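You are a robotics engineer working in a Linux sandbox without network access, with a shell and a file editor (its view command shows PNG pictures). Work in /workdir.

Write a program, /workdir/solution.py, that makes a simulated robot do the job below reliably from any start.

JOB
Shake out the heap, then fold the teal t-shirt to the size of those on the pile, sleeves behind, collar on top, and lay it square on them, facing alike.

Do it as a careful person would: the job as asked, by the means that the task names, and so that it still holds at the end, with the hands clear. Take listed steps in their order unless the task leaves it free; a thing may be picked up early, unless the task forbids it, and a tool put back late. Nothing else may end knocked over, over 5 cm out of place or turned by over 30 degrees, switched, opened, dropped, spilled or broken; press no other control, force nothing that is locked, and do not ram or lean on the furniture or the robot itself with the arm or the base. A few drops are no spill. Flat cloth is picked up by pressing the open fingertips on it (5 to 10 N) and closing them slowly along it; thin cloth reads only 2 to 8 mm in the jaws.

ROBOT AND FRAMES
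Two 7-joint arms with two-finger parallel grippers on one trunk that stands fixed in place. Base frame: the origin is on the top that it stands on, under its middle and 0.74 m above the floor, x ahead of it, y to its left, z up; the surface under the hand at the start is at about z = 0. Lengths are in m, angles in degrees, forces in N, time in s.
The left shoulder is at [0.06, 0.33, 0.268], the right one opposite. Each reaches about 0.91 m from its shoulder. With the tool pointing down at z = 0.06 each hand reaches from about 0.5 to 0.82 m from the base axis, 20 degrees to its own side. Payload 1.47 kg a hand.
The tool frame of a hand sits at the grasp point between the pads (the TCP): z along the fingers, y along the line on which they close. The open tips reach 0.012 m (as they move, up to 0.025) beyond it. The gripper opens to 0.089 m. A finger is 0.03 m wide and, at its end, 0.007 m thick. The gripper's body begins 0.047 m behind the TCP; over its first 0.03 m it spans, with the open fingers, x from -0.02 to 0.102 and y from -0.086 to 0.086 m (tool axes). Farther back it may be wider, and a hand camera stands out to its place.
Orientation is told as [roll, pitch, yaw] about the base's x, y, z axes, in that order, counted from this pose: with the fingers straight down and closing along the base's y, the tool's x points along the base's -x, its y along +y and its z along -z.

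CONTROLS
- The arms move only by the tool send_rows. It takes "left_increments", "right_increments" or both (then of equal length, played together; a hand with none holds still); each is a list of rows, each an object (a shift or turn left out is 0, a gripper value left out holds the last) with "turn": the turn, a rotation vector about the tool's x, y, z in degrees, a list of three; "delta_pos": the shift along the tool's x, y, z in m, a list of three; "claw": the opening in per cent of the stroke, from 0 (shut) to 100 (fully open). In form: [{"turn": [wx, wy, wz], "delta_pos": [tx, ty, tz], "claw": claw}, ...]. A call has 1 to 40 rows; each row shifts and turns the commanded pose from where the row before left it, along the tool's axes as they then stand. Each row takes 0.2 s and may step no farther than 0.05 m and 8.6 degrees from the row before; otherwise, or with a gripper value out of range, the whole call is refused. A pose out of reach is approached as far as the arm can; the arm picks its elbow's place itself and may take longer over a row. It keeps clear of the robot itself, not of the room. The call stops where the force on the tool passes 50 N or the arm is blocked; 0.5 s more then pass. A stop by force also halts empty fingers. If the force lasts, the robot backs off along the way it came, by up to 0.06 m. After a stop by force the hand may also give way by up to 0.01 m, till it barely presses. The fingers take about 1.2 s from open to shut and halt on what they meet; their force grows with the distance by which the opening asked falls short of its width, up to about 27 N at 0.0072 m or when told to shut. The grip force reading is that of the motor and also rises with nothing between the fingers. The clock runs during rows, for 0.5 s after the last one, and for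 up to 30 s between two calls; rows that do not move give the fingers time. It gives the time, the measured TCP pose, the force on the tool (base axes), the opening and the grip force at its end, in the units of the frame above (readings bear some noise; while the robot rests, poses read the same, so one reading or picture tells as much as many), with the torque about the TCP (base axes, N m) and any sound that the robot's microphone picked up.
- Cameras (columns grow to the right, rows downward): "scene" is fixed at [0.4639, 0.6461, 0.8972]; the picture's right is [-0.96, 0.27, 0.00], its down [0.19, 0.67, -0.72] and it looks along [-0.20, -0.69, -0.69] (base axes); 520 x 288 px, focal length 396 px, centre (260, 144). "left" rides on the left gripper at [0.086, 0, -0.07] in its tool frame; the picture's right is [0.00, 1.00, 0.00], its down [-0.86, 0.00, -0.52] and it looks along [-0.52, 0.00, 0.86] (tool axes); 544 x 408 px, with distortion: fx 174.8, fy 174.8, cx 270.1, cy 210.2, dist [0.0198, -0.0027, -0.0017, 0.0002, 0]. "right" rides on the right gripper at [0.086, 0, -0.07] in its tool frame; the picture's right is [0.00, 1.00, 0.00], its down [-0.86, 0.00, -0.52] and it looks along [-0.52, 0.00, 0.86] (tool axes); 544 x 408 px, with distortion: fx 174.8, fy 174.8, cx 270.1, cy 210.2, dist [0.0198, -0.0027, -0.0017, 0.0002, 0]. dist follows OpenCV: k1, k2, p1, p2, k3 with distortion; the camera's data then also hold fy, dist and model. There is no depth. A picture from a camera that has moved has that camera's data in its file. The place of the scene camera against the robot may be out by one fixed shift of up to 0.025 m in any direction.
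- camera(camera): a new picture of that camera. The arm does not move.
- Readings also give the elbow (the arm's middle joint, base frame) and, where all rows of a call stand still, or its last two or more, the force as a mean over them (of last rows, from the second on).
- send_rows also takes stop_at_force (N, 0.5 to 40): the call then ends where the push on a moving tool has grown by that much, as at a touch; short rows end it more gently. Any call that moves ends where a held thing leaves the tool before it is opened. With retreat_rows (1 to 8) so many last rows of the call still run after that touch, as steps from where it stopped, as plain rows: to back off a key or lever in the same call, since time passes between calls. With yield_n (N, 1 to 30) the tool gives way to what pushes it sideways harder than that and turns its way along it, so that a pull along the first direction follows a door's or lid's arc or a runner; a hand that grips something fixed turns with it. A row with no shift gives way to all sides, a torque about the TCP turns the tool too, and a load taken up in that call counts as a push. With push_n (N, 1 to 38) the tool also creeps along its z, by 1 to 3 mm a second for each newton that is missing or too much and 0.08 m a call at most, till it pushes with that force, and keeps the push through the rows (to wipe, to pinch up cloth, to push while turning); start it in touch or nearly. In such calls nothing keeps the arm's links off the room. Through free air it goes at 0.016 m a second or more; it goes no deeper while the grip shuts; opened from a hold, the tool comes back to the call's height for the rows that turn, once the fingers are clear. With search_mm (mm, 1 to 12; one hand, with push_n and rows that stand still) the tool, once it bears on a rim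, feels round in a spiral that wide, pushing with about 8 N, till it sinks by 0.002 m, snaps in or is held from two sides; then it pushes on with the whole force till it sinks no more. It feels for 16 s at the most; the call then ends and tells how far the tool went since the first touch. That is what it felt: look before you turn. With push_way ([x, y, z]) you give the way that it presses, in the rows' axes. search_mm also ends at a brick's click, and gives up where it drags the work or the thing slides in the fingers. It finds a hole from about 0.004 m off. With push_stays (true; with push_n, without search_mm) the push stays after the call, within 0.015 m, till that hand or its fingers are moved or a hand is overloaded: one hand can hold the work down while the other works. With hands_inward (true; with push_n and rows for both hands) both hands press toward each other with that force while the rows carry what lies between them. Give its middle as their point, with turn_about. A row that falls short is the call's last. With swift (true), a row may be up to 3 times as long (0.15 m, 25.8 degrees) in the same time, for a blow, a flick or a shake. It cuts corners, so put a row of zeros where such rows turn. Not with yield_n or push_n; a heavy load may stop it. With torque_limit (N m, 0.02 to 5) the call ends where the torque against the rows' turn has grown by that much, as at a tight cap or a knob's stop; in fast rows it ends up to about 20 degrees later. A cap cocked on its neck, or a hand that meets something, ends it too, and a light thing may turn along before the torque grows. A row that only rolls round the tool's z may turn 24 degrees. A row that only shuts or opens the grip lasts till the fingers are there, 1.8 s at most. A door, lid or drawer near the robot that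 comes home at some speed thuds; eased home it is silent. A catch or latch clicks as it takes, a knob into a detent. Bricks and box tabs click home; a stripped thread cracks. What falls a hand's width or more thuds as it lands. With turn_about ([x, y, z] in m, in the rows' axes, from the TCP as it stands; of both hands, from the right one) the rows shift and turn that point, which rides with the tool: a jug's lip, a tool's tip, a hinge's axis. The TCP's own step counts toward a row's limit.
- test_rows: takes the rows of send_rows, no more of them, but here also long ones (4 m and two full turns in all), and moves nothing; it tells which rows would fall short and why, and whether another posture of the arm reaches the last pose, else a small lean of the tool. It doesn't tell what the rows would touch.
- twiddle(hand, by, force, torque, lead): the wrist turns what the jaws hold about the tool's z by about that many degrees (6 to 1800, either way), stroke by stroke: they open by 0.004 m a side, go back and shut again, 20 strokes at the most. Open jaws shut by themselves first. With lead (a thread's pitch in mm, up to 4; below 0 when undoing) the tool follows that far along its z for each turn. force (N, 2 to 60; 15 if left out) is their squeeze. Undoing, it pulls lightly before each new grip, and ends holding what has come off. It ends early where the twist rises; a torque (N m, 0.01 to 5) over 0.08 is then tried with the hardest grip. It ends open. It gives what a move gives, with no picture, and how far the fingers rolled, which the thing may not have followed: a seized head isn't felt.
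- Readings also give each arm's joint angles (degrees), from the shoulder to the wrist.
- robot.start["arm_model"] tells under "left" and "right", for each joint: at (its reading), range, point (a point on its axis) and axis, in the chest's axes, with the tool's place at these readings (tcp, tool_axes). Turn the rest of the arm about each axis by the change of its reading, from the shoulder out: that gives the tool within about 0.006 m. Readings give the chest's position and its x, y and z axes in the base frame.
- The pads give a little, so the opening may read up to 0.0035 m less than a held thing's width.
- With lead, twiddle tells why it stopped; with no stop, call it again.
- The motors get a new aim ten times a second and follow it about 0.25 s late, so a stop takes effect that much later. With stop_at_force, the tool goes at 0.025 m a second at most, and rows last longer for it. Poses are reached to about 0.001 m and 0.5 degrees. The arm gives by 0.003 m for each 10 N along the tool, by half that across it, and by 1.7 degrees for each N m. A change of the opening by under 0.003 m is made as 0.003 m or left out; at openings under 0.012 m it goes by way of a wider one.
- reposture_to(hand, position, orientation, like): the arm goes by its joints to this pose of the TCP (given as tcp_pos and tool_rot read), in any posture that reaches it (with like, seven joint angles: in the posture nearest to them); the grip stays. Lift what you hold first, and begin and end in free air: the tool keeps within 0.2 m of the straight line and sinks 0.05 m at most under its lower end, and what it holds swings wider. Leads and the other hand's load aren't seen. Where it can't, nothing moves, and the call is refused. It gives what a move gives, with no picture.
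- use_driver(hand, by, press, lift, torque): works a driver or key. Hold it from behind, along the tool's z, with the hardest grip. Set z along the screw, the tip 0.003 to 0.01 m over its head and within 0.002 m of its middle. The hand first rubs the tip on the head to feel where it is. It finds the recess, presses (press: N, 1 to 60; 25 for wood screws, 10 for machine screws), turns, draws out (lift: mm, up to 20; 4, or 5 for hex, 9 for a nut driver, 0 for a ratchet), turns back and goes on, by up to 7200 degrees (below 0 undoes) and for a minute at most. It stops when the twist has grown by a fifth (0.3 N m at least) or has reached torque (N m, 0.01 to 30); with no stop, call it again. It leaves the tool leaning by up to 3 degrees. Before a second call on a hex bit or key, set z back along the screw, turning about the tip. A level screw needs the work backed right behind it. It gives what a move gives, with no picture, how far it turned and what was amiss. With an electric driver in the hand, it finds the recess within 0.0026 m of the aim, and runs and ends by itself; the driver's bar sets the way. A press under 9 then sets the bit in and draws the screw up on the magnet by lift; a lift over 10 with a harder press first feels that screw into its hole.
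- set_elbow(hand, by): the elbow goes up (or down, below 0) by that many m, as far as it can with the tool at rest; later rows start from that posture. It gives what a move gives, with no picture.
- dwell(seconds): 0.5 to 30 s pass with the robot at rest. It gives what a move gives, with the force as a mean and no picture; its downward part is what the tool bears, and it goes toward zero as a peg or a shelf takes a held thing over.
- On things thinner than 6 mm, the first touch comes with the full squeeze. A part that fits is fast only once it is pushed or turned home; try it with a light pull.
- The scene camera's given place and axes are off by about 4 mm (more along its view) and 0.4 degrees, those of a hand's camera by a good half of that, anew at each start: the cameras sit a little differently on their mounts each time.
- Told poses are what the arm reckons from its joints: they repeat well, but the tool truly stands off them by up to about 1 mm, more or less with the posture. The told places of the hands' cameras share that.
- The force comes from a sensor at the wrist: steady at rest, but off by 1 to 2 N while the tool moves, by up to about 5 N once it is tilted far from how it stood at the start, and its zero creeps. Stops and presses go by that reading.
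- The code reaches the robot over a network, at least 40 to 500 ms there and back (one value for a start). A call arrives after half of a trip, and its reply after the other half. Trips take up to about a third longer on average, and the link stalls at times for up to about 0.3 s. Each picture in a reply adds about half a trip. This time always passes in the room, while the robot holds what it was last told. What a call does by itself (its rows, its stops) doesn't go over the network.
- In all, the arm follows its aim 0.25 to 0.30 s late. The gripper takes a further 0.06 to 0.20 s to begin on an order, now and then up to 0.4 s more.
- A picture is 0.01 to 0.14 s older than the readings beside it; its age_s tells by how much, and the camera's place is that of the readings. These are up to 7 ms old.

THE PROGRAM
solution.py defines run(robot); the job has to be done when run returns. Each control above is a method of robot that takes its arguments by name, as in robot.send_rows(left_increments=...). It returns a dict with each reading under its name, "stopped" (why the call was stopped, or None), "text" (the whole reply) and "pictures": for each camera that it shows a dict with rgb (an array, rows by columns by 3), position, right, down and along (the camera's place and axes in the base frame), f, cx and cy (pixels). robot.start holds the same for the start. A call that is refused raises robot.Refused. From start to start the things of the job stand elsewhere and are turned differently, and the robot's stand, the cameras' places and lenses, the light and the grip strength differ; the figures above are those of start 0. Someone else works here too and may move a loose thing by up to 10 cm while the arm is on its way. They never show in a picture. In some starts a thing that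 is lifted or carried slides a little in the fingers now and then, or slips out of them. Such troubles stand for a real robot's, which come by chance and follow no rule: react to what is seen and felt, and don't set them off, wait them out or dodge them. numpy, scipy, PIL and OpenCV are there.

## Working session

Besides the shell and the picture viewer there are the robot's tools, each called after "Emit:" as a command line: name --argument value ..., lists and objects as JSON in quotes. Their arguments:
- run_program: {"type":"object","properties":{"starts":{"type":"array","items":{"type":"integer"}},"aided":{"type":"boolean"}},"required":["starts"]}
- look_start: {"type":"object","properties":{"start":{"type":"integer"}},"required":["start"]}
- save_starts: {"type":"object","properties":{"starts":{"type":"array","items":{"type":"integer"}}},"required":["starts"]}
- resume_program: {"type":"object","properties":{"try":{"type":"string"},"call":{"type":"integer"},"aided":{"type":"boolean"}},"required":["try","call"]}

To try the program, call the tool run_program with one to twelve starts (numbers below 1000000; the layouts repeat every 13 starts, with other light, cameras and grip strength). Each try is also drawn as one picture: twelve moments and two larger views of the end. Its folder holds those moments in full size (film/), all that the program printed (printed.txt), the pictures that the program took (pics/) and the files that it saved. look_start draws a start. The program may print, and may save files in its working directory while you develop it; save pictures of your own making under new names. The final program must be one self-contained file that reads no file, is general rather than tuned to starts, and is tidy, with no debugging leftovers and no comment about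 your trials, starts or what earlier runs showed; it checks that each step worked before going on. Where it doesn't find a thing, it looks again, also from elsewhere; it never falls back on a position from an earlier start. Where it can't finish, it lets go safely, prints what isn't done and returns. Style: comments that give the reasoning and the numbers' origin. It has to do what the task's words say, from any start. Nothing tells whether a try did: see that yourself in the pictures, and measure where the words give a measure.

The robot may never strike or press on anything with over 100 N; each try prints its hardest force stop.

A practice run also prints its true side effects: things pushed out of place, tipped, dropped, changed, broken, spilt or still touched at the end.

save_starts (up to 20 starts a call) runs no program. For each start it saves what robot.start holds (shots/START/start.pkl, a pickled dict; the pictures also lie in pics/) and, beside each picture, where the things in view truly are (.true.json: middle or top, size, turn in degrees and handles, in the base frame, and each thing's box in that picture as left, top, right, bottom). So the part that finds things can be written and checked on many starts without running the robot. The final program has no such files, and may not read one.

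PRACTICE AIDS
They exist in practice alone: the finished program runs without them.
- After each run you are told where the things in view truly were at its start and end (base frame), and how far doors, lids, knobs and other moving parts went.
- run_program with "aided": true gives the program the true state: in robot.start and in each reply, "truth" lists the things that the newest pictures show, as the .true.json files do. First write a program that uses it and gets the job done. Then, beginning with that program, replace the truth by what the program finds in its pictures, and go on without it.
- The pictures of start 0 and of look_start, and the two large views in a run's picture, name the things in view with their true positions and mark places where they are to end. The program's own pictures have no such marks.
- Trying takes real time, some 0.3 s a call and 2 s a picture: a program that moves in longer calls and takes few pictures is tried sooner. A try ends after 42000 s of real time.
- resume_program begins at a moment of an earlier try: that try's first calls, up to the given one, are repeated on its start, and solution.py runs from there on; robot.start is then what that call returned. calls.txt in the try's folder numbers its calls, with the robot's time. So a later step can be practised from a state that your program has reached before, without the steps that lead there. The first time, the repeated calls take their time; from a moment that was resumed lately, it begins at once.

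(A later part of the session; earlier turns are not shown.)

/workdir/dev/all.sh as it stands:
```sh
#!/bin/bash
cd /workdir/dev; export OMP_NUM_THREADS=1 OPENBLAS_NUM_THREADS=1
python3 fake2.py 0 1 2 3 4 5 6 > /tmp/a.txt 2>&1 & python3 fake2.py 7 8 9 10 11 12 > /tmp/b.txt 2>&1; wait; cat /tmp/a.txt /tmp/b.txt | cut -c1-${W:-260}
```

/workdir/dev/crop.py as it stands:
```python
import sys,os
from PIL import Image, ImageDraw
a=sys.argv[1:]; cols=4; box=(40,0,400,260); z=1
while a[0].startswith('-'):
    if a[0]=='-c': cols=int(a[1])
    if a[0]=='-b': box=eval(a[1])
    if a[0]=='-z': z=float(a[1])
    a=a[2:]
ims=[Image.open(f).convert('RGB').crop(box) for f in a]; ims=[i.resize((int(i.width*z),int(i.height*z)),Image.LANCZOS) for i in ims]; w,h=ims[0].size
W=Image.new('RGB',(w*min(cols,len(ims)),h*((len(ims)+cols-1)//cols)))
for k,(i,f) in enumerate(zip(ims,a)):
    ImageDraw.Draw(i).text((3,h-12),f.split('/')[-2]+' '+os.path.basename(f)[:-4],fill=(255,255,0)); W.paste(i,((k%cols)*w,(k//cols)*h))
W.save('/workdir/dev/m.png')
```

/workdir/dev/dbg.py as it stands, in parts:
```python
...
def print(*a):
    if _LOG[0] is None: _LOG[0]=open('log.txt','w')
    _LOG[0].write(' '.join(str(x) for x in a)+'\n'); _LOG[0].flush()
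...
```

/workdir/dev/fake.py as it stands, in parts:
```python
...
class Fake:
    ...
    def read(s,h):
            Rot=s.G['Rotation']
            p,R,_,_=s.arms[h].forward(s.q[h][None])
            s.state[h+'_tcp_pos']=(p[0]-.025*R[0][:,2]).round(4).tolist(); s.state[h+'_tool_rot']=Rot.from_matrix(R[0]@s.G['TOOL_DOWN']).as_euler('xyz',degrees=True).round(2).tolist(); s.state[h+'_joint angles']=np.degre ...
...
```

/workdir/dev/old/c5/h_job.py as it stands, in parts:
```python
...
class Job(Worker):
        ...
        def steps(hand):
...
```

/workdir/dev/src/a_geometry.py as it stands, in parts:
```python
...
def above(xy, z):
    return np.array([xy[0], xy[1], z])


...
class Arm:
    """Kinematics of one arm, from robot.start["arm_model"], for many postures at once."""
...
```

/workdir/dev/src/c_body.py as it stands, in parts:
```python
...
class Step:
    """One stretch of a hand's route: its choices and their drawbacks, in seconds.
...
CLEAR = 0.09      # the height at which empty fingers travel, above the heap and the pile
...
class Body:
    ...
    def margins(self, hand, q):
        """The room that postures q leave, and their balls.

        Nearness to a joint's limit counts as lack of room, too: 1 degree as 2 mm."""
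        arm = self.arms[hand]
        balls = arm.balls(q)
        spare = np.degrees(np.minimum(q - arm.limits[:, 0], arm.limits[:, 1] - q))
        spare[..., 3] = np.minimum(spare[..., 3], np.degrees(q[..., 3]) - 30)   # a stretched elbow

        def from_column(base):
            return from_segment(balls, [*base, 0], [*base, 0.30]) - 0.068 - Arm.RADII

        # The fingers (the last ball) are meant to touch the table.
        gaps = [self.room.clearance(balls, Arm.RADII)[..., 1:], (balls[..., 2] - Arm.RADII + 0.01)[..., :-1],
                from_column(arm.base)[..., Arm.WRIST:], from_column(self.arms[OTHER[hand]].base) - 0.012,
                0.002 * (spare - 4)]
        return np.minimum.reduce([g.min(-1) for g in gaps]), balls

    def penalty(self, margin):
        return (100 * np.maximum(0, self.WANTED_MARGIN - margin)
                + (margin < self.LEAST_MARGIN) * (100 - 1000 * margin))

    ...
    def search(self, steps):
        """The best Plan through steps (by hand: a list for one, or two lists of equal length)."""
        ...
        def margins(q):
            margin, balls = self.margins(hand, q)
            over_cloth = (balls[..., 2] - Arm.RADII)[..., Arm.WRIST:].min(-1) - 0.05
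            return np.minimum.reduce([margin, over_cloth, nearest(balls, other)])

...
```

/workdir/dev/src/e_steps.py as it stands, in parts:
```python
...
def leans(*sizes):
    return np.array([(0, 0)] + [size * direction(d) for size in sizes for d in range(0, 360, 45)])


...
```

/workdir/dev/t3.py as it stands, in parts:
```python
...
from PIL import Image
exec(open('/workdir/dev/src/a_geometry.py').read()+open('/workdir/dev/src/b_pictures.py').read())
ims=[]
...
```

```bash
cd /workdir/dev; M=-1 FACE=1 V="carry='side',fold_across=0,hem_across=0" W=330 ./all.sh
```

```text
0 FAIL the arms are in each other's way t 134.3 rep 30 cpu 12 lift:23/5 spre:27/15 layi:21/9 spre:6/20 layi:6/14 spre:24/16 layi:24/4 side:9/30 hem:11/19 hem:5/22
  WHY noway right [-112.   61.   76.  153.    1.   48. -129.] [ 17. -66.   0. 156.  13.  84. -65.] [17. 21. 10. 15. 11. 23. 44. 43. 42.] [ 21. -31. -56. -49. -16.  35.  94. 155. 211.] [235. 223. 238. 250. 240. 205. 156. 126. 127.]
  WHY noway right [-112.   61.   76.  153.    1.   48. -129.] [  0. -40.   0. 158.   0.  62. -65.] [ 17.  24.   0. -11.   6.  15.  22.  39.  38.] [ 21. -32. -68. -78. -65. -32.  13.  65. 117.] [34. 20.  8. -1. -6. -5.  2. 12. 25.]
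1 ok t 176.8 rep 45 cpu 20 lift:30/8 spre:-13/125 spre:16/8 layi:16/6 spre:5/18 spre:2/20 spre:5/17 spre:5/18 layi:10/8 spre:20/11 layi:21/3 side:9/31 hem:-1325/2389 hem:-50/197 hem:28/4 hem:-256/538 carr:14/10 carr:28/3 carr:26/6 carr:30/5
2 ok t 171.1 rep 36 cpu 13 lift:22/8 spre:9/16 layi:9/12 spre:8/18 layi:8/11 spre:25/16 layi:26/5 side:24/32 hem:13/17 hem:-21/150 carr:-677/2586 carr:15/16 carr:-129/664 carr:12/16
3 ok t 167.2 rep 36 cpu 13 lift:11/17 spre:15/17 layi:26/9 spre:10/21 layi:10/12 spre:10/21 layi:18/5 side:25/33 hem:13/30 hem:11/29 carr:-1034/2278 carr:28/12 carr:-106/620 carr:26/5
4 FAIL the arms are in each other's way t 131.5 rep 28 cpu 11 lift:22/5 spre:16/15 layi:12/10 spre:10/20 layi:10/12 spre:22/19 layi:22/6 side:5/31 hem:11/20 hem:-40/160
  WHY noway right [-112.   61.   76.  154.   -0.   48. -129.] [ 20. -67.   0. 156.  12.  84. -62.] [16. 19.  8. 12.  7. 20. 42. 42. 41.] [ 21. -31. -57. -50. -16.  35.  94. 155. 211.] [354. 344. 350. 361. 357. 329. 288. 255. 246.]
  WHY noway right [-112.   61.   76.  154.   -0.   48. -129.] [-105.  -20.    0.  145.    0.   55.  -64.] [ 16.  32.  -1. -20. -15. -20. -14.  45.  53.] [ 21. -29. -70. -89. -85. -59. -14.  45. 112.] [36. 35. 34. 34. 33. 32. 29. 16.  4.]
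5 ok t 200.5 rep 59 cpu 19 lift:25/11 spre:3/26 spre:3/26 spre:3/27 spre:3/26 layi:3/19 spre:12/13 layi:19/7 spre:19/11 layi:24/3 side:15/21 hem:23/23 hem:14/16 carr:-47/166 carr:-9/233 carr:-30/139 carr:26/6
6 ok t 174.9 rep 41 cpu 18 lift:15/10 spre:17/21 layi:17/12 spre:10/26 layi:10/14 spre:5/25 spre:5/25 spre:5/25 spre:5/24 layi:13/6 side:24/36 hem:17/32 hem:6/37 carr:-628/2026 carr:30/8 carr:-167/305 carr:29/5
7 ok t 194.1 rep 54 cpu 18 lift:25/11 spre:4/17 spre:4/17 spre:4/17 spre:4/17 layi:4/14 spre:9/18 layi:26/6 spre:19/12 layi:21/3 side:17/23 hem:21/27 hem:18/15 carr:9/7 carr:25/5 carr:26/6 carr:29/6
8 ok t 180.2 rep 45 cpu 15 lift:30/6 spre:24/13 layi:24/7 spre:8/14 layi:8/10 spre:30/15 layi:30/4 side:24/28 hem:19/16 hem:-2/131 carr:-17/136 carr:24/14 carr:28/6 carr:29/5
9 ok t 176.5 rep 40 cpu 14 lift:20/10 spre:19/27 layi:19/19 spre:6/23 layi:10/13 spre:10/23 layi:19/5 side:25/35 hem:7/23 hem:12/29 carr:6/7 carr:26/16 carr:25/6 carr:29/5
10 ok t 169.3 rep 38 cpu 14 lift:14/11 spre:16/17 layi:21/10 spre:10/22 layi:10/12 spre:9/21 layi:17/5 side:24/33 hem:6/31 hem:6/30 carr:-85/348 carr:26/6 carr:24/6 carr:29/4
11 ok t 167.8 rep 39 cpu 13 lift:17/11 spre:16/19 layi:28/13 spre:6/21 layi:6/12 spre:20/19 layi:21/6 side:8/32 hem:2/37 hem:2/25 carr:-492/1921 carr:-14/133 carr:-148/856 carr:10/13
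12 ok t 169.0 rep 33 cpu 13 lift:22/11 spre:7/24 layi:7/17 spre:11/24 layi:5/13 spre:19/18 layi:18/5 side:26/33 hem:5/28 hem:12/29 carr:-161/619 carr:26/9 carr:25/7 carr:29/4
```

```bash
cd /workdir/dev; cat > ed.py <<'E'
def sub(p,a,b,n=1):
    p={'A':'src/a_geometry.py','B':'src/b_pictures.py','C':'src/c_body.py','D':'src/d_sight.py','E':'src/e_steps.py','F':'src/f_shirt.py','G':'src/g_pile.py','H':'src/h_job.py'}.get(p,p)
    s=open(p).read(); assert s.count(a)>=1,(p,a); open(p,'w').write(s.replace(a,b) if n==0 else s.replace(a,b,n))
E
python3 - <<'E'
from ed import sub
sub('C','''        count = 300
        shares = np.sort(chance.random((count, 2, 1)), 1) + chance.normal(0, 0.25, (count, 1, 7))
        via = start + np.clip(shares, 0, 1) * (goal - start)
        rests = Arm.RESTS[chance.integers(len(Arm.RESTS), size=(count, 1))]
        drawn_in = np.minimum(1, 1.5 * chance.random((count, 2, 1))) * [0, 1, 0, 1, 1, 1, 0]
        via += (rests - via) * drawn_in + chance.normal(0, 0.12, (count, 1, 7))
        ways = np.concatenate([np.tile(start, (count, 1, 1)), via, np.tile(goal, (count, 1, 1))], 1)
        margin = margins(np.linspace(ways[:, :-1], ways[:, 1:], 10, axis=2)).min((1, 2))
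        good = margin > min(self.LEAST_MARGIN, self.WANTED_MARGIN - tight - 0.001)
        cost = np.abs(np.diff(ways, axis=1)).max(2).sum(1) + 3 * self.penalty(margin + tight)
        return list(ways[good][np.argmin(cost[good]), 1:]) if good.any() else None
''','''        for count, shaking in ((300, 0.12), (900, 0.4)):
            shares = np.sort(chance.random((count, 2, 1)), 1) + chance.normal(0, 0.25, (count, 1, 7))
            via = start + np.clip(shares, 0, 1) * (goal - start)
            rests = Arm.RESTS[chance.integers(len(Arm.RESTS), size=(count, 1))]
            drawn_in = np.minimum(1, 1.5 * chance.random((count, 2, 1))) * [0, 1, 0, 1, 1, 1, 0]
            via += (rests - via) * drawn_in + chance.normal(0, shaking, (count, 1, 7))
            ways = np.concatenate([np.tile(start, (count, 1, 1)), via, np.tile(goal, (count, 1, 1))], 1)
            margin = margins(np.linspace(ways[:, :-1], ways[:, 1:], 10, axis=2)).min((1, 2))
            good = margin > min(self.LEAST_MARGIN, self.WANTED_MARGIN - tight - 0.001)
            if good.any():
                cost = np.abs(np.diff(ways, axis=1)).max(2).sum(1) + 3 * self.penalty(margin + tight)
                return list(ways[good][np.argmin(cost[good]), 1:])
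        return None
''')
sub('H','''            shifts = leans(0.03, 0.06)
            steps[hand] = [Step([[back, above(back[:2] + shift, max(back[2], CLEAR))] for shift in shifts],
                                20 * np.linalg.norm(shifts, axis=1))]
''','''            ends = np.array([above(shift, z) for shift in leans(0.03, 0.06) for z in (CLEAR, CLEAR + 0.06)])
            steps[hand] = [Step([[back, above(back[:2] + end[:2], max(back[2], end[2]))] for end in ends],
                                20 * (np.linalg.norm(ends[:, :2], axis=1) - ends[:, 2]))]
''')
E
cat > var1.py <<'E'

COMMON=dict(photos=True,limit=330)
_K=('press','close','end','fold_across','rise','hem_hands','hem_across','hem_rise','carry','bite')
VARIANTS={i:dict(zip(_K,v)) for i,v in {
0:(7,6,.085,1,.07,1,1,.09,'fold',.035),
1:(7,6,.085,0,.07,1,0,.09,'side',.035),
2:(9,6,.085,1,.11,2,0,.12,'fold',.05),
3:(7,10,.06,0,.07,2,0,.09,'side',.05),
4:(9,10,.085,1,.07,1,0,.15,'side',.035),
5:(7,6,.085,0,.11,2,0,.09,'side',.025),
6:(9,6,.06,1,.07,1,1,.06,'fold',.065),
7:(7,10,.085,1,.11,2,1,.12,'fold',.025),
8:(9,10,.085,0,.07,2,0,.12,'fold',.035),
9:(7,6,.06,1,.07,2,0,.09,'side',.035),
10:(9,6,.085,0,.11,1,1,.15,'fold',.05),
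12:(7,10,.085,1,.07,2,0,.12,'fold',.035),
}.items()}
E
M=-1 FACE=1 V="carry='side',fold_across=0,hem_across=0" python3 fake2.py 0 4 | cut -c1-100;  M=1 VF=var1.py W=60 ./all.sh; python3 mkh.py var1.py; ./build.sh harness.py
```

```text
0 ok t 172.0 rep 40 cpu 15 lift:23/5 spre:27/15 layi:21/9 spre:6/20 layi:6/14 spre:24/16 layi:24/4 s
4 ok t 170.5 rep 41 cpu 15 lift:22/5 spre:16/15 layi:12/10 spre:7/20 layi:7/12 spre:22/19 layi:22/6 
0 ok t 141.8 rep 33 cpu 10 lift:23/5 spre:27/15 layi:21/9 sp
1 ok t 147.7 rep 34 cpu 11 lift:30/8 spre:-13/125 spre:16/8 
2 ok t 149.3 rep 38 cpu 11 lift:22/8 spre:9/16 layi:9/12 spr
3 ok t 148.0 rep 34 cpu 12 lift:11/17 spre:15/17 layi:26/9 s
4 ok t 144.2 rep 31 cpu 10 lift:22/5 spre:16/15 layi:12/10 s
5 ok t 177.5 rep 55 cpu 17 lift:25/11 spre:3/26 spre:3/26 sp
6 ok t 148.3 rep 38 cpu 15 lift:15/10 spre:17/21 layi:17/12 
7 ok t 172.1 rep 47 cpu 16 lift:25/11 spre:4/17 spre:4/17 sp
8 ok t 144.8 rep 31 cpu 10 lift:30/6 spre:24/13 layi:24/7 sp
9 ok t 137.3 rep 30 cpu 11 lift:20/10 spre:19/27 layi:19/19 
10 ok t 150.9 rep 36 cpu 10 lift:14/11 spre:16/17 layi:21/10
11 ok t 163.8 rep 43 cpu 12 lift:17/11 spre:16/19 layi:28/13
12 ok t 152.2 rep 33 cpu 12 lift:22/11 spre:7/24 layi:7/17 s
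```

Emit:
run_program --starts '[0,1,2,3,4,5,6,7,8,9,10,12]' --aided true

```text
start 0: the program ran to its end; ended at 182 s after 116 calls; force stops 0; side effects: none; picture: runs/010_start0/film.png
truly, at the start (base frame, m): teal t-shirt middle [0.168, 0.09, 0.032], its own corners (two of the hem, then the upper outer ends) [[0.254, 0.09, 0.002], [0.175, 0.084, 0.001], [0.137, 0.195, 0.001], [0.211, 0.007, 0.001]], the middle of its top edge [0.084, 0.132, 0.002], 20% lying open
truly, at the end (base frame, m): teal t-shirt middle [0.004, -0.576, 0.066], its own corners (two of the hem, then the upper outer ends) [[0.077, -0.526, 0.061], [0.047, -0.633, 0.054], [0.081, -0.71, 0.014], [0.002, -0.607, 0.066]], the middle of its top edge [0.083, -0.61, 0.051], 26% lying open; folded teal t-shirt middle [0.013, -0.571, 0.039], turned -112.0 degrees; folded teal t-shirt middle [0.018, -0.576, 0.018], turned -113.0 degrees; display board middle [0.017, -0.57, 0.004], turned -113.0 degrees

start 1: the program ran to its end; ended at 331 s after 149 calls; force stops 0; side effects: none; picture: runs/010_start1/film.png
truly, at the start (base frame, m): teal t-shirt middle [0.181, 0.478, 0.032], its own corners (two of the hem, then the upper outer ends) [[0.097, 0.46, 0.002], [0.173, 0.482, 0.001], [0.233, 0.381, 0.001], [0.122, 0.55, 0.001]], the middle of its top edge [0.272, 0.453, 0.002], 20% lying open; folded teal t-shirt middle [0.227, -0.038, 0.039], turned -64.0 degrees; folded teal t-shirt middle [0.233, -0.036, 0.018], turned -65.0 degrees; display board middle [0.229, -0.035, 0.004], turned -65.0 degrees
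truly, at the end (base frame, m): teal t-shirt middle [0.332, 0.371, 0.006], its own corners (two of the hem, then the upper outer ends) [[0.387, 0.162, 0.023], [0.199, 0.16, 0.002], [0.14, 0.462, 0.003], [0.316, 0.449, 0.005]], the middle of its top edge [0.364, 0.565, 0.002], 73% lying open; folded teal t-shirt middle [0.227, -0.038, 0.039], turned -64.0 degrees; folded teal t-shirt middle [0.233, -0.036, 0.018], turned -65.0 degrees; display board middle [0.229, -0.035, 0.004], turned -65.0 degrees

start 2: the program ran to its end; ended at 281 s after 161 calls; force stops 0; side effects: none; picture: runs/010_start2/film.png
truly, at the start (base frame, m): teal t-shirt middle [0.144, 0.119, 0.032], its own corners (two of the hem, then the upper outer ends) [[0.153, 0.162, 0.001], [0.173, 0.113, 0.002], [0.157, 0.006, 0.001], [0.089, 0.156, 0.001]], the middle of its top edge [0.142, 0.084, 0.044], 20% lying open; folded teal t-shirt middle [0.164, -0.527, 0.039], turned -87.0 degrees; folded teal t-shirt middle [0.173, -0.524, 0.018], turned -89.0 degrees; display board middle [0.167, -0.525, 0.004], turned -88.0 degrees
truly, at the end (base frame, m): teal t-shirt middle [0.149, -0.538, 0.074], its own corners (two of the hem, then the upper outer ends) [[0.266, -0.456, 0.053], [0.205, -0.583, 0.051], [0.122, -0.588, 0.074], [0.156, -0.587, 0.081]], the middle of its top edge [0.25, -0.533, 0.074], 20% lying open; folded teal t-shirt middle [0.164, -0.527, 0.039], turned -87.0 degrees; folded teal t-shirt middle [0.173, -0.524, 0.018], turned -89.0 degrees; display board middle [0.167, -0.525, 0.004], turned -88.0 degrees

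start 3: the program ran to its end; ended at 333 s after 135 calls; force stops 0; side effects: child tee is still touched; picture: runs/010_start3/film.png
truly, at the start (base frame, m): teal t-shirt middle [0.13, 0.145, 0.032], its own corners (two of the hem, then the upper outer ends) [[0.05, 0.114, 0.002], [0.122, 0.148, 0.001], [0.196, 0.058, 0.001], [0.06, 0.207, 0.001]], the middle of its top edge [0.224, 0.135, 0.002], 20% lying open; folded teal t-shirt middle [0.169, -0.522, 0.039], turned -81.0 degrees; folded teal t-shirt middle [0.176, -0.521, 0.018], turned -83.0 degrees; display board middle [0.172, -0.519, 0.004], turned -82.0 degrees
truly, at the end (base frame, m): teal t-shirt middle [0.344, 0.027, 0.006], its own corners (two of the hem, then the upper outer ends) [[0.398, 0.277, 0.002], [0.207, 0.221, 0.002], [0.154, -0.113, 0.003], [0.361, -0.065, 0.012]], the middle of its top edge [0.406, -0.158, 0.002], 71% lying open

start 4: the program ran to its end; ended at 332 s after 154 calls; force stops 0; side effects: child tee is still touched; picture: runs/010_start4/film.png
truly, at the start (base frame, m): teal t-shirt middle [0.149, 0.096, 0.032], its own corners (two of the hem, then the upper outer ends) [[0.236, 0.1, 0.002], [0.157, 0.091, 0.001], [0.115, 0.201, 0.001], [0.196, 0.015, 0.001]], the middle of its top edge [0.064, 0.136, 0.002], 20% lying open; folded teal t-shirt middle [0.022, -0.545, 0.018], turned -77.0 degrees; display board middle [0.018, -0.544, 0.004], turned -76.0 degrees
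truly, at the end (base frame, m): teal t-shirt middle [0.3, -0.01, 0.005], its own corners (two of the hem, then the upper outer ends) [[0.122, -0.178, 0.002], [0.371, -0.258, 0.006], [0.333, 0.073, 0.014], [0.134, 0.117, 0.001]], the middle of its top edge [0.37, 0.17, 0.002], 80% lying open

start 5: the program ran to its end; ended at 332 s after 154 calls; force stops 0; side effects: child tee is still touched; picture: runs/010_start5/film.png
truly, at the start (base frame, m): teal t-shirt middle [0.265, 0.449, 0.032], its own corners (two of the hem, then the upper outer ends) [[0.247, 0.409, 0.001], [0.238, 0.461, 0.002], [0.277, 0.562, 0.001], [0.31, 0.401, 0.001]], the middle of its top edge [0.275, 0.483, 0.044], 19% lying open; folded teal t-shirt middle [0.182, -0.108, 0.039], turned -101.0 degrees; folded teal t-shirt middle [0.19, -0.108, 0.018], turned -102.0 degrees; display board middle [0.186, -0.107, 0.004], turned -102.0 degrees
truly, at the end (base frame, m): teal t-shirt middle [0.238, 0.301, 0.243], its own corners (two of the hem, then the upper outer ends) [[0.164, 0.07, 0.35], [0.207, 0.274, 0.134], [0.233, 0.453, 0.34], [0.205, 0.201, 0.059]], the middle of its top edge [0.3, 0.411, 0.155], 16% lying open; folded teal t-shirt middle [0.182, -0.108, 0.039], turned -101.0 degrees; folded teal t-shirt middle [0.19, -0.108, 0.018], turned -102.0 degrees; display board middle [0.186, -0.107, 0.004], turned -102.0 degrees

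start 6: the program ran to its end; ended at 331 s after 162 calls; force stops 0; side effects: child tee is still touched; picture: runs/010_start6/film.png
truly, at the start (base frame, m): teal t-shirt middle [0.115, 0.116, 0.032], its own corners (two of the hem, then the upper outer ends) [[0.196, 0.147, 0.002], [0.124, 0.113, 0.001], [0.049, 0.203, 0.001], [0.185, 0.054, 0.001]], the middle of its top edge [0.022, 0.126, 0.002], 20% lying open; folded teal t-shirt middle [0.334, -0.499, 0.039], turned -89.0 degrees; folded teal t-shirt middle [0.342, -0.504, 0.018], turned -90.0 degrees; display board middle [0.338, -0.497, 0.004], turned -90.0 degrees
truly, at the end (base frame, m): teal t-shirt middle [0.328, 0.116, 0.016], its own corners (two of the hem, then the upper outer ends) [[0.319, 0.185, 0.006], [0.26, 0.353, 0.04], [0.307, 0.083, 0.001], [0.439, -0.068, 0.001]], the middle of its top edge [0.289, 0.018, 0.002], 37% lying open

start 7: the program ran to its end; ended at 243 s after 124 calls; force stops 0; side effects: none; picture: runs/010_start7/film.png
truly, at the start (base frame, m): teal t-shirt middle [0.199, 0.461, 0.032], its own corners (two of the hem, then the upper outer ends) [[0.21, 0.504, 0.001], [0.227, 0.454, 0.002], [0.207, 0.348, 0.001], [0.146, 0.501, 0.001]], the middle of its top edge [0.195, 0.426, 0.044], 20% lying open; folded teal t-shirt middle [0.277, -0.131, 0.039], turned -65.0 degrees; folded teal t-shirt middle [0.283, -0.131, 0.018], turned -67.0 degrees; display board middle [0.28, -0.127, 0.004], turned -66.0 degrees
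truly, at the end (base frame, m): teal t-shirt middle [0.268, -0.082, 0.057], its own corners (two of the hem, then the upper outer ends) [[0.289, 0.091, 0.017], [0.148, -0.077, 0.01], [0.292, -0.131, 0.051], [0.314, -0.109, 0.057]], the middle of its top edge [0.37, -0.041, 0.046], 34% lying open; folded teal t-shirt middle [0.277, -0.131, 0.039], turned -65.0 degrees; folded teal t-shirt middle [0.283, -0.131, 0.018], turned -67.0 degrees; display board middle [0.28, -0.127, 0.004], turned -66.0 degrees

start 8: the program ran to its end; ended at 332 s after 171 calls; force stops 0; side effects: child tee is still touched; picture: runs/010_start8/film.png
truly, at the start (base frame, m): teal t-shirt middle [0.19, 0.175, 0.032], its own corners (two of the hem, then the upper outer ends) [[0.201, 0.217, 0.001], [0.218, 0.167, 0.002], [0.197, 0.061, 0.001], [0.137, 0.214, 0.001]], the middle of its top edge [0.186, 0.14, 0.044], 20% lying open; folded teal t-shirt middle [0.281, -0.419, 0.039], turned -99.0 degrees; folded teal t-shirt middle [0.288, -0.425, 0.018], turned -100.0 degrees; display board middle [0.285, -0.418, 0.004], turned -100.0 degrees
truly, at the end (base frame, m): teal t-shirt middle [0.412, 0.122, 0.202], its own corners (two of the hem, then the upper outer ends) [[0.482, 0.153, 0.115], [0.369, 0.138, 0.074], [0.411, 0.131, 0.182], [0.35, 0.102, 0.183]], the middle of its top edge [0.402, 0.103, 0.071], 10% lying open

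start 9: the program ran to its end; ended at 168 s after 113 calls; force stops 0; side effects: none; picture: runs/010_start9/film.png
truly, at the start (base frame, m): teal t-shirt middle [0.115, 0.14, 0.032], its own corners (two of the hem, then the upper outer ends) [[0.12, 0.184, 0.001], [0.145, 0.137, 0.002], [0.139, 0.029, 0.001], [0.057, 0.172, 0.001]], the middle of its top edge [0.116, 0.105, 0.044], 20% lying open; folded teal t-shirt middle [0.303, -0.394, 0.039], turned -67.0 degrees; folded teal t-shirt middle [0.31, -0.387, 0.018], turned -68.0 degrees; display board middle [0.305, -0.391, 0.004], turned -67.0 degrees
truly, at the end (base frame, m): teal t-shirt middle [0.284, -0.376, 0.063], its own corners (two of the hem, then the upper outer ends) [[0.339, -0.285, 0.051], [0.265, -0.446, 0.052], [0.296, -0.396, 0.06], [0.296, -0.389, 0.078]], the middle of its top edge [0.369, -0.332, 0.072], 27% lying open; folded teal t-shirt middle [0.303, -0.394, 0.039], turned -67.0 degrees; folded teal t-shirt middle [0.31, -0.387, 0.018], turned -68.0 degrees; display board middle [0.305, -0.391, 0.004], turned -67.0 degrees

start 10: the program ran to its end; ended at 332 s after 169 calls; force stops 0; side effects: none; picture: runs/010_start10/film.png
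truly, at the start (base frame, m): teal t-shirt middle [0.139, 0.11, 0.032], its own corners (two of the hem, then the upper outer ends) [[0.139, 0.066, 0.001], [0.11, 0.11, 0.002], [0.104, 0.218, 0.001], [0.2, 0.084, 0.001]], the middle of its top edge [0.135, 0.145, 0.044], 19% lying open; folded teal t-shirt middle [0.359, -0.416, 0.039], turned -94.0 degrees; folded teal t-shirt middle [0.365, -0.417, 0.018], turned -95.0 degrees; display board middle [0.363, -0.414, 0.004], turned -95.0 degrees
truly, at the end (base frame, m): teal t-shirt middle [0.337, 0.038, 0.006], its own corners (two of the hem, then the upper outer ends) [[0.379, 0.268, 0.003], [0.207, 0.237, 0.01], [0.144, -0.113, 0.006], [0.358, -0.046, 0.007]], the middle of its top edge [0.397, -0.146, 0.002], 73% lying open; folded teal t-shirt middle [0.359, -0.416, 0.039], turned -94.0 degrees; folded teal t-shirt middle [0.365, -0.417, 0.018], turned -95.0 degrees; display board middle [0.363, -0.414, 0.004], turned -95.0 degrees

start 12: the program ran to its end; ended at 210 s after 117 calls; force stops 0; side effects: none; picture: runs/010_start12/film.png
truly, at the start (base frame, m): teal t-shirt middle [0.124, 0.132, 0.032], its own corners (two of the hem, then the upper outer ends) [[0.127, 0.176, 0.001], [0.154, 0.13, 0.002], [0.152, 0.022, 0.001], [0.065, 0.161, 0.001]], the middle of its top edge [0.127, 0.097, 0.044], 20% lying open; folded teal t-shirt middle [0.33, -0.433, 0.039], turned -52.0 degrees; folded teal t-shirt middle [0.334, -0.431, 0.018], turned -53.0 degrees; display board middle [0.331, -0.429, 0.004], turned -52.0 degrees
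truly, at the end (base frame, m): teal t-shirt middle [0.327, -0.439, 0.067], its own corners (two of the hem, then the upper outer ends) [[0.366, -0.311, 0.058], [0.424, -0.461, 0.051], [0.326, -0.426, 0.057], [0.354, -0.484, 0.06]], the middle of its top edge [0.39, -0.373, 0.065], 25% lying open; folded teal t-shirt middle [0.33, -0.433, 0.039], turned -52.0 degrees; folded teal t-shirt middle [0.334, -0.431, 0.018], turned -53.0 degrees; display board middle [0.331, -0.429, 0.004], turned -52.0 degrees
```

```bash
cd /workdir/dev; cat > sm.py <<'E'
"""sm.py NNN : one-line story of each run"""
import sys,glob,re
for f in sorted(glob.glob('/workdir/runs/%s*/log.txt'%sys.argv[1]),key=lambda f:int(f.split('start')[1].split('/')[0])):
    o=[]; L=open(f).read().split('\n'); real=0;t=0
    for l in L:
        s=l.strip()
        if s.startswith('['):
            real=re.search(r'real=(\d+)',s).group(1); t=re.search(r't=(\d+)',s).group(1)
            if 'STOP' in s and 'grown' not in s and 'touch' not in s: o.append('STOP(%s)'%s.split('STOP')[1][:45])
            if '##' in s: o.append('##'+s.split('##')[1][:30])
        elif s.startswith('length'): o.append('L'+s.split('=')[1][1:4])
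        elif s.startswith('match'): m=re.search(r'A0(\.\d+) print(\d).* s0(\.\d+)',s); o.append('M%s/%s%s'%(m[1],m[3],'p'*int(m[2])))
        elif s.startswith('stretched'): o.append('S'+s.split('=')[1][1:4])
        elif s.startswith(('folded','on pile')): o.append(s.split('|')[0].replace('folded ','').split('->')[0].strip().upper())
        elif s.startswith('measure'): o.append('[%s]'%'x'.join(re.findall(r'=0(\.\d+)',s)))
        elif s.startswith(('MISSED','FAILED','END','CRASH','REFUSED','no pile')): o.append(s.replace('why=the ','')[:60])
    print(f.split('/')[-2][9:],'t',t,'real',real,':',' '.join(o))
E
python3 sm.py 010; python3 crop.py -c 5 -b 350,20,640,310 ../runs/010*/v*end.png
```

```text
0 t 181 real 3060 : M.027/.31 L.47 S.45 M.081/.52p STOP( stopped in row 5 (right hand): the force on ) S.34 M.095/.66 A SIDE [.206x.428x.844] THE HEM [.204x.247x.850] ON PILE
1 t 331 real 5252 : M.028/.27 L.37 STOP( stopped in row 8 (right hand): the force on ) S.38 M.107/.44 L.47 S.45 M.088/.72p STOP( stopped in row 7 (right hand): the force on ) S.34 M.081/.49 M.081/.49 S.35 M.061/.41 L.45 S.45 M.089/.75p STOP( stopped in row 3 (left hand): the force on t) S.35 END time limit
2 t 280 real 5152 : M.027/.29 L.37 STOP( stopped in row 8 (left hand): the force on t) S.39 M.057/.54 L.45 S.45 M.099/.74 STOP( stopped in row 5 (left hand): the force on t) S.33 M.110/.75p S.35 M.104/.55 A SIDE [.176x.434x.867] THE HEM [.176x.184x.818] ON PILE
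3 t 332 real 5749 : M.027/.29 L.36 STOP( stopped in row 6 (right hand): the force on ) S.36 M.068/.47 L.25 L.32 L.34 L.37 STOP( stopped in row 10 (left hand): the force on ) S.41 M.067/.44 L.47 S.45 M.095/.77 STOP( stopped in row 5 (right hand): the force on ) S.33 END time limit
4 t 332 real 5580 : M.028/.31 L.36 STOP( stopped in row 5 (left hand): the force on t) S.34 M.051/.43 L.38 STOP( stopped in row 9 (left hand): the force on t) S.41 STOP( stopped in row 8 (right hand): the held thin) FAILED why=stopped in row 8 (right hand): the held thing lef M.034/.42 L.36 STOP( stopped in row 9 (left hand): the force on t) S.39 M.081/.52p STOP( stopped in row 6 (right hand): the force on ) S.32 M.076/.41 M.076/.41 L.41 STOP( stopped in row 8 (left hand): the force on t) S.45 M.092/.76 STOP( stopped in row 6 (left hand): the force on t) S.33 END time limit
5 t 332 real 5033 : M.026/.25 L.39 STOP( stopped in row 8 (right hand): the force on ) S.42 M.062/.41 REFUSED reposture_to it found no way there; nothing moved REFUSED reposture_to it found no way there; nothing moved REFUSED reposture_to it found no way there; nothing moved FAILED why=it found no way there; nothing moved M.062/.42 L.44 S.45 M.087/.56 L.43 STOP( stopped in row 6 (right hand): the force on ) S.44 M.097/.43 L.39 STOP( stopped in row 7 (right hand): the force on ) S.40 M.075/.42 L.41 END time limit
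6 t 330 real 5514 : no pile pile was not seen whole M.028/.33 L.41 STOP( stopped in row 8 (right hand): the force on ) S.42 M.093/.44 L.46 S.45 M.079/.37 L.33 L.38 STOP( stopped in row 10 (left hand): the force on ) S.42 M.070/.50 L.40 S.45 M.086/.62 S.35 M.090/.60p L.44 END time limit
7 t 242 real 3700 : M.028/.29 L.40 STOP( stopped in row 9 (right hand): the force on ) S.42 M.087/.68p S.35 M.086/.57 A SIDE [.203x.425x.790] THE HEM [.184x.318x.779] ON PILE
8 t 331 real 5445 : M.028/.34 L.32 L.33 L.38 STOP( stopped in row 9 (left hand): the force on t) S.40 M.053/.38 L.44 S.45 M.086/.58 L.47 S.45 M.093/.71p STOP( stopped in row 4 (left hand): the force on t) S.35 M.100/.70 A SIDE [.173x.422x.819] THE HEM [.184x.204x.793] END time limit
9 t 168 real 3037 : M.028/.33 L.41 S.45 M.078/.67p STOP( stopped in row 4 (right hand): the force on ) S.35 M.106/.66 A SIDE [.189x.446x.884] THE HEM [.198x.198x.879] ON PILE
10 t 331 real 5437 : M.024/.25 L.41 STOP( stopped in row 7 (right hand): the force on ) S.41 M.063/.42 L.44 S.45 M.092/.72p S.35 M.073/.48 M.073/.48 L.43 S.45 M.095/.78p STOP( stopped in row 5 (left hand): the force on t) S.34 M.084/.54 M.084/.54 L.46 S.45 M.072/.73 STOP( stopped in row 6 (left hand): the force on t) S.33 END time limit
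12 t 209 real 3737 : M.028/.30 L.43 S.45 M.081/.72p S.35 M.102/.68 A SIDE [.190x.434x.865] THE HEM [.209x.185x.829] ON PILE
```

View /workdir/dev/m.png

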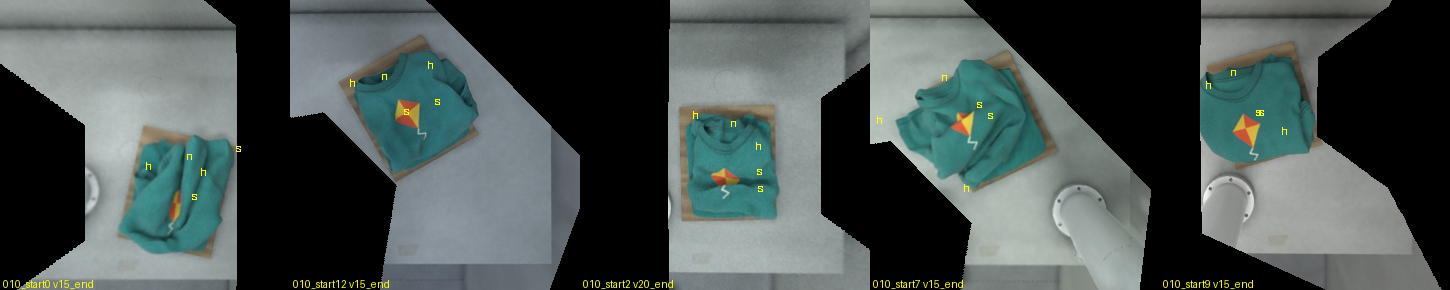

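```bash
cd /workdir/dev; sed -i "s/'grown' not in s and 'touch' not in s/'force on' not in s/" sm.py; cat > vs.py <<'E'
"""vs.py NNN tag [starts]: prints the last view file after each line with tag (before the next plan/match/measure)"""
import sys,glob,re
def views(run,tag,before=False):
    L=open(run+'/log.txt').read().split('\n'); out=[]; prev=None
    for i,l in enumerate(L):
        if l.strip().startswith('view'): prev=l.split('-> ')[1]
        if re.search(tag,l):
            v=None
            for m in L[i+1:]:
                m=m.strip()
                if m.startswith('view'): v=m.split('-> ')[1]
                elif v and m.startswith(('match','measure','length','plan')): break
            if v: out+=[run+'/'+x+'.png' for x in ([prev,v] if before else [v])]
    return out
if __name__=='__main__':
    runs=sorted(glob.glob('/workdir/runs/%s*'%sys.argv[1]),key=lambda f:int(f.split('start')[1]))
    print(' '.join(f for r in runs for f in views(r,sys.argv[2],len(sys.argv)>3)))
E
python3 crop.py -c 6 -b 75,5,385,255 -z 0.9 $(python3 vs.py 010 'spread .*-> v' b)
```

```text
(no output)
```

View /workdir/dev/m.png

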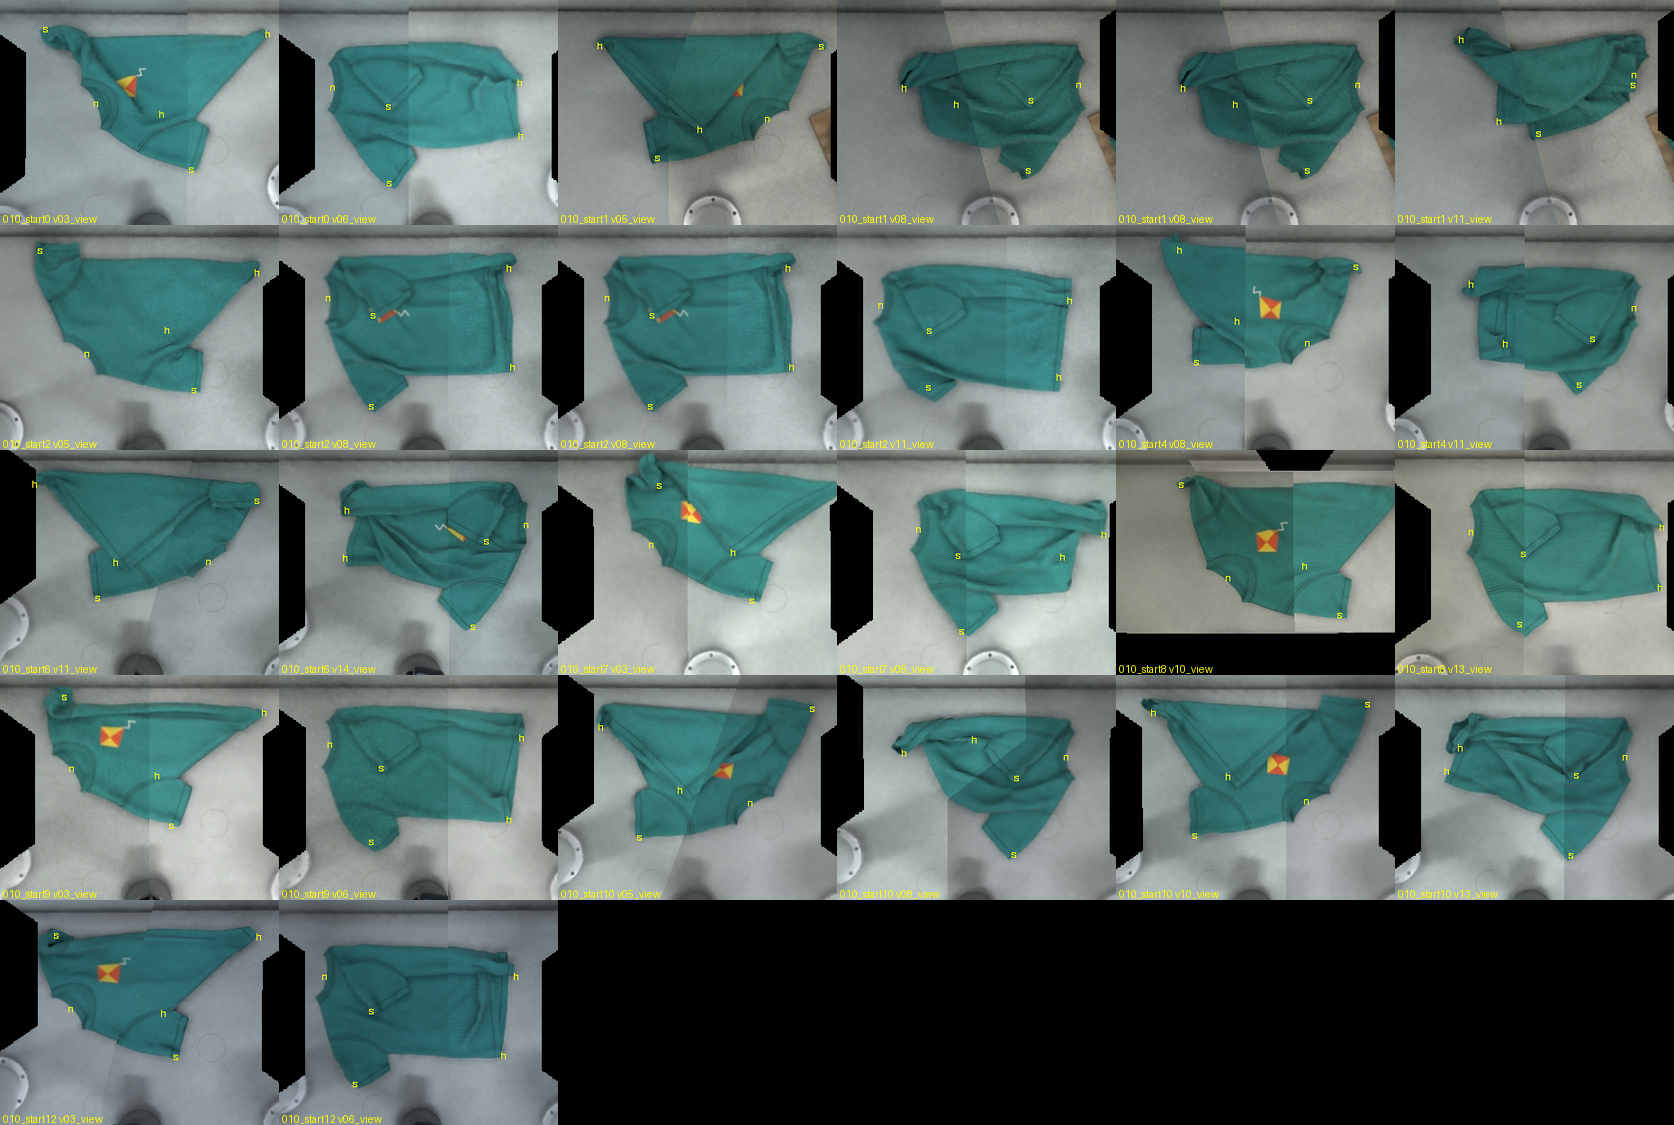

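```bash
cd /workdir; wc -l dev/src/*.py
```

```text
  245 dev/src/a_geometry.py
   92 dev/src/b_pictures.py
  412 dev/src/c_body.py
  122 dev/src/d_sight.py
   61 dev/src/e_steps.py
  137 dev/src/f_shirt.py
   61 dev/src/g_pile.py
  489 dev/src/h_job.py
 1619 total
```

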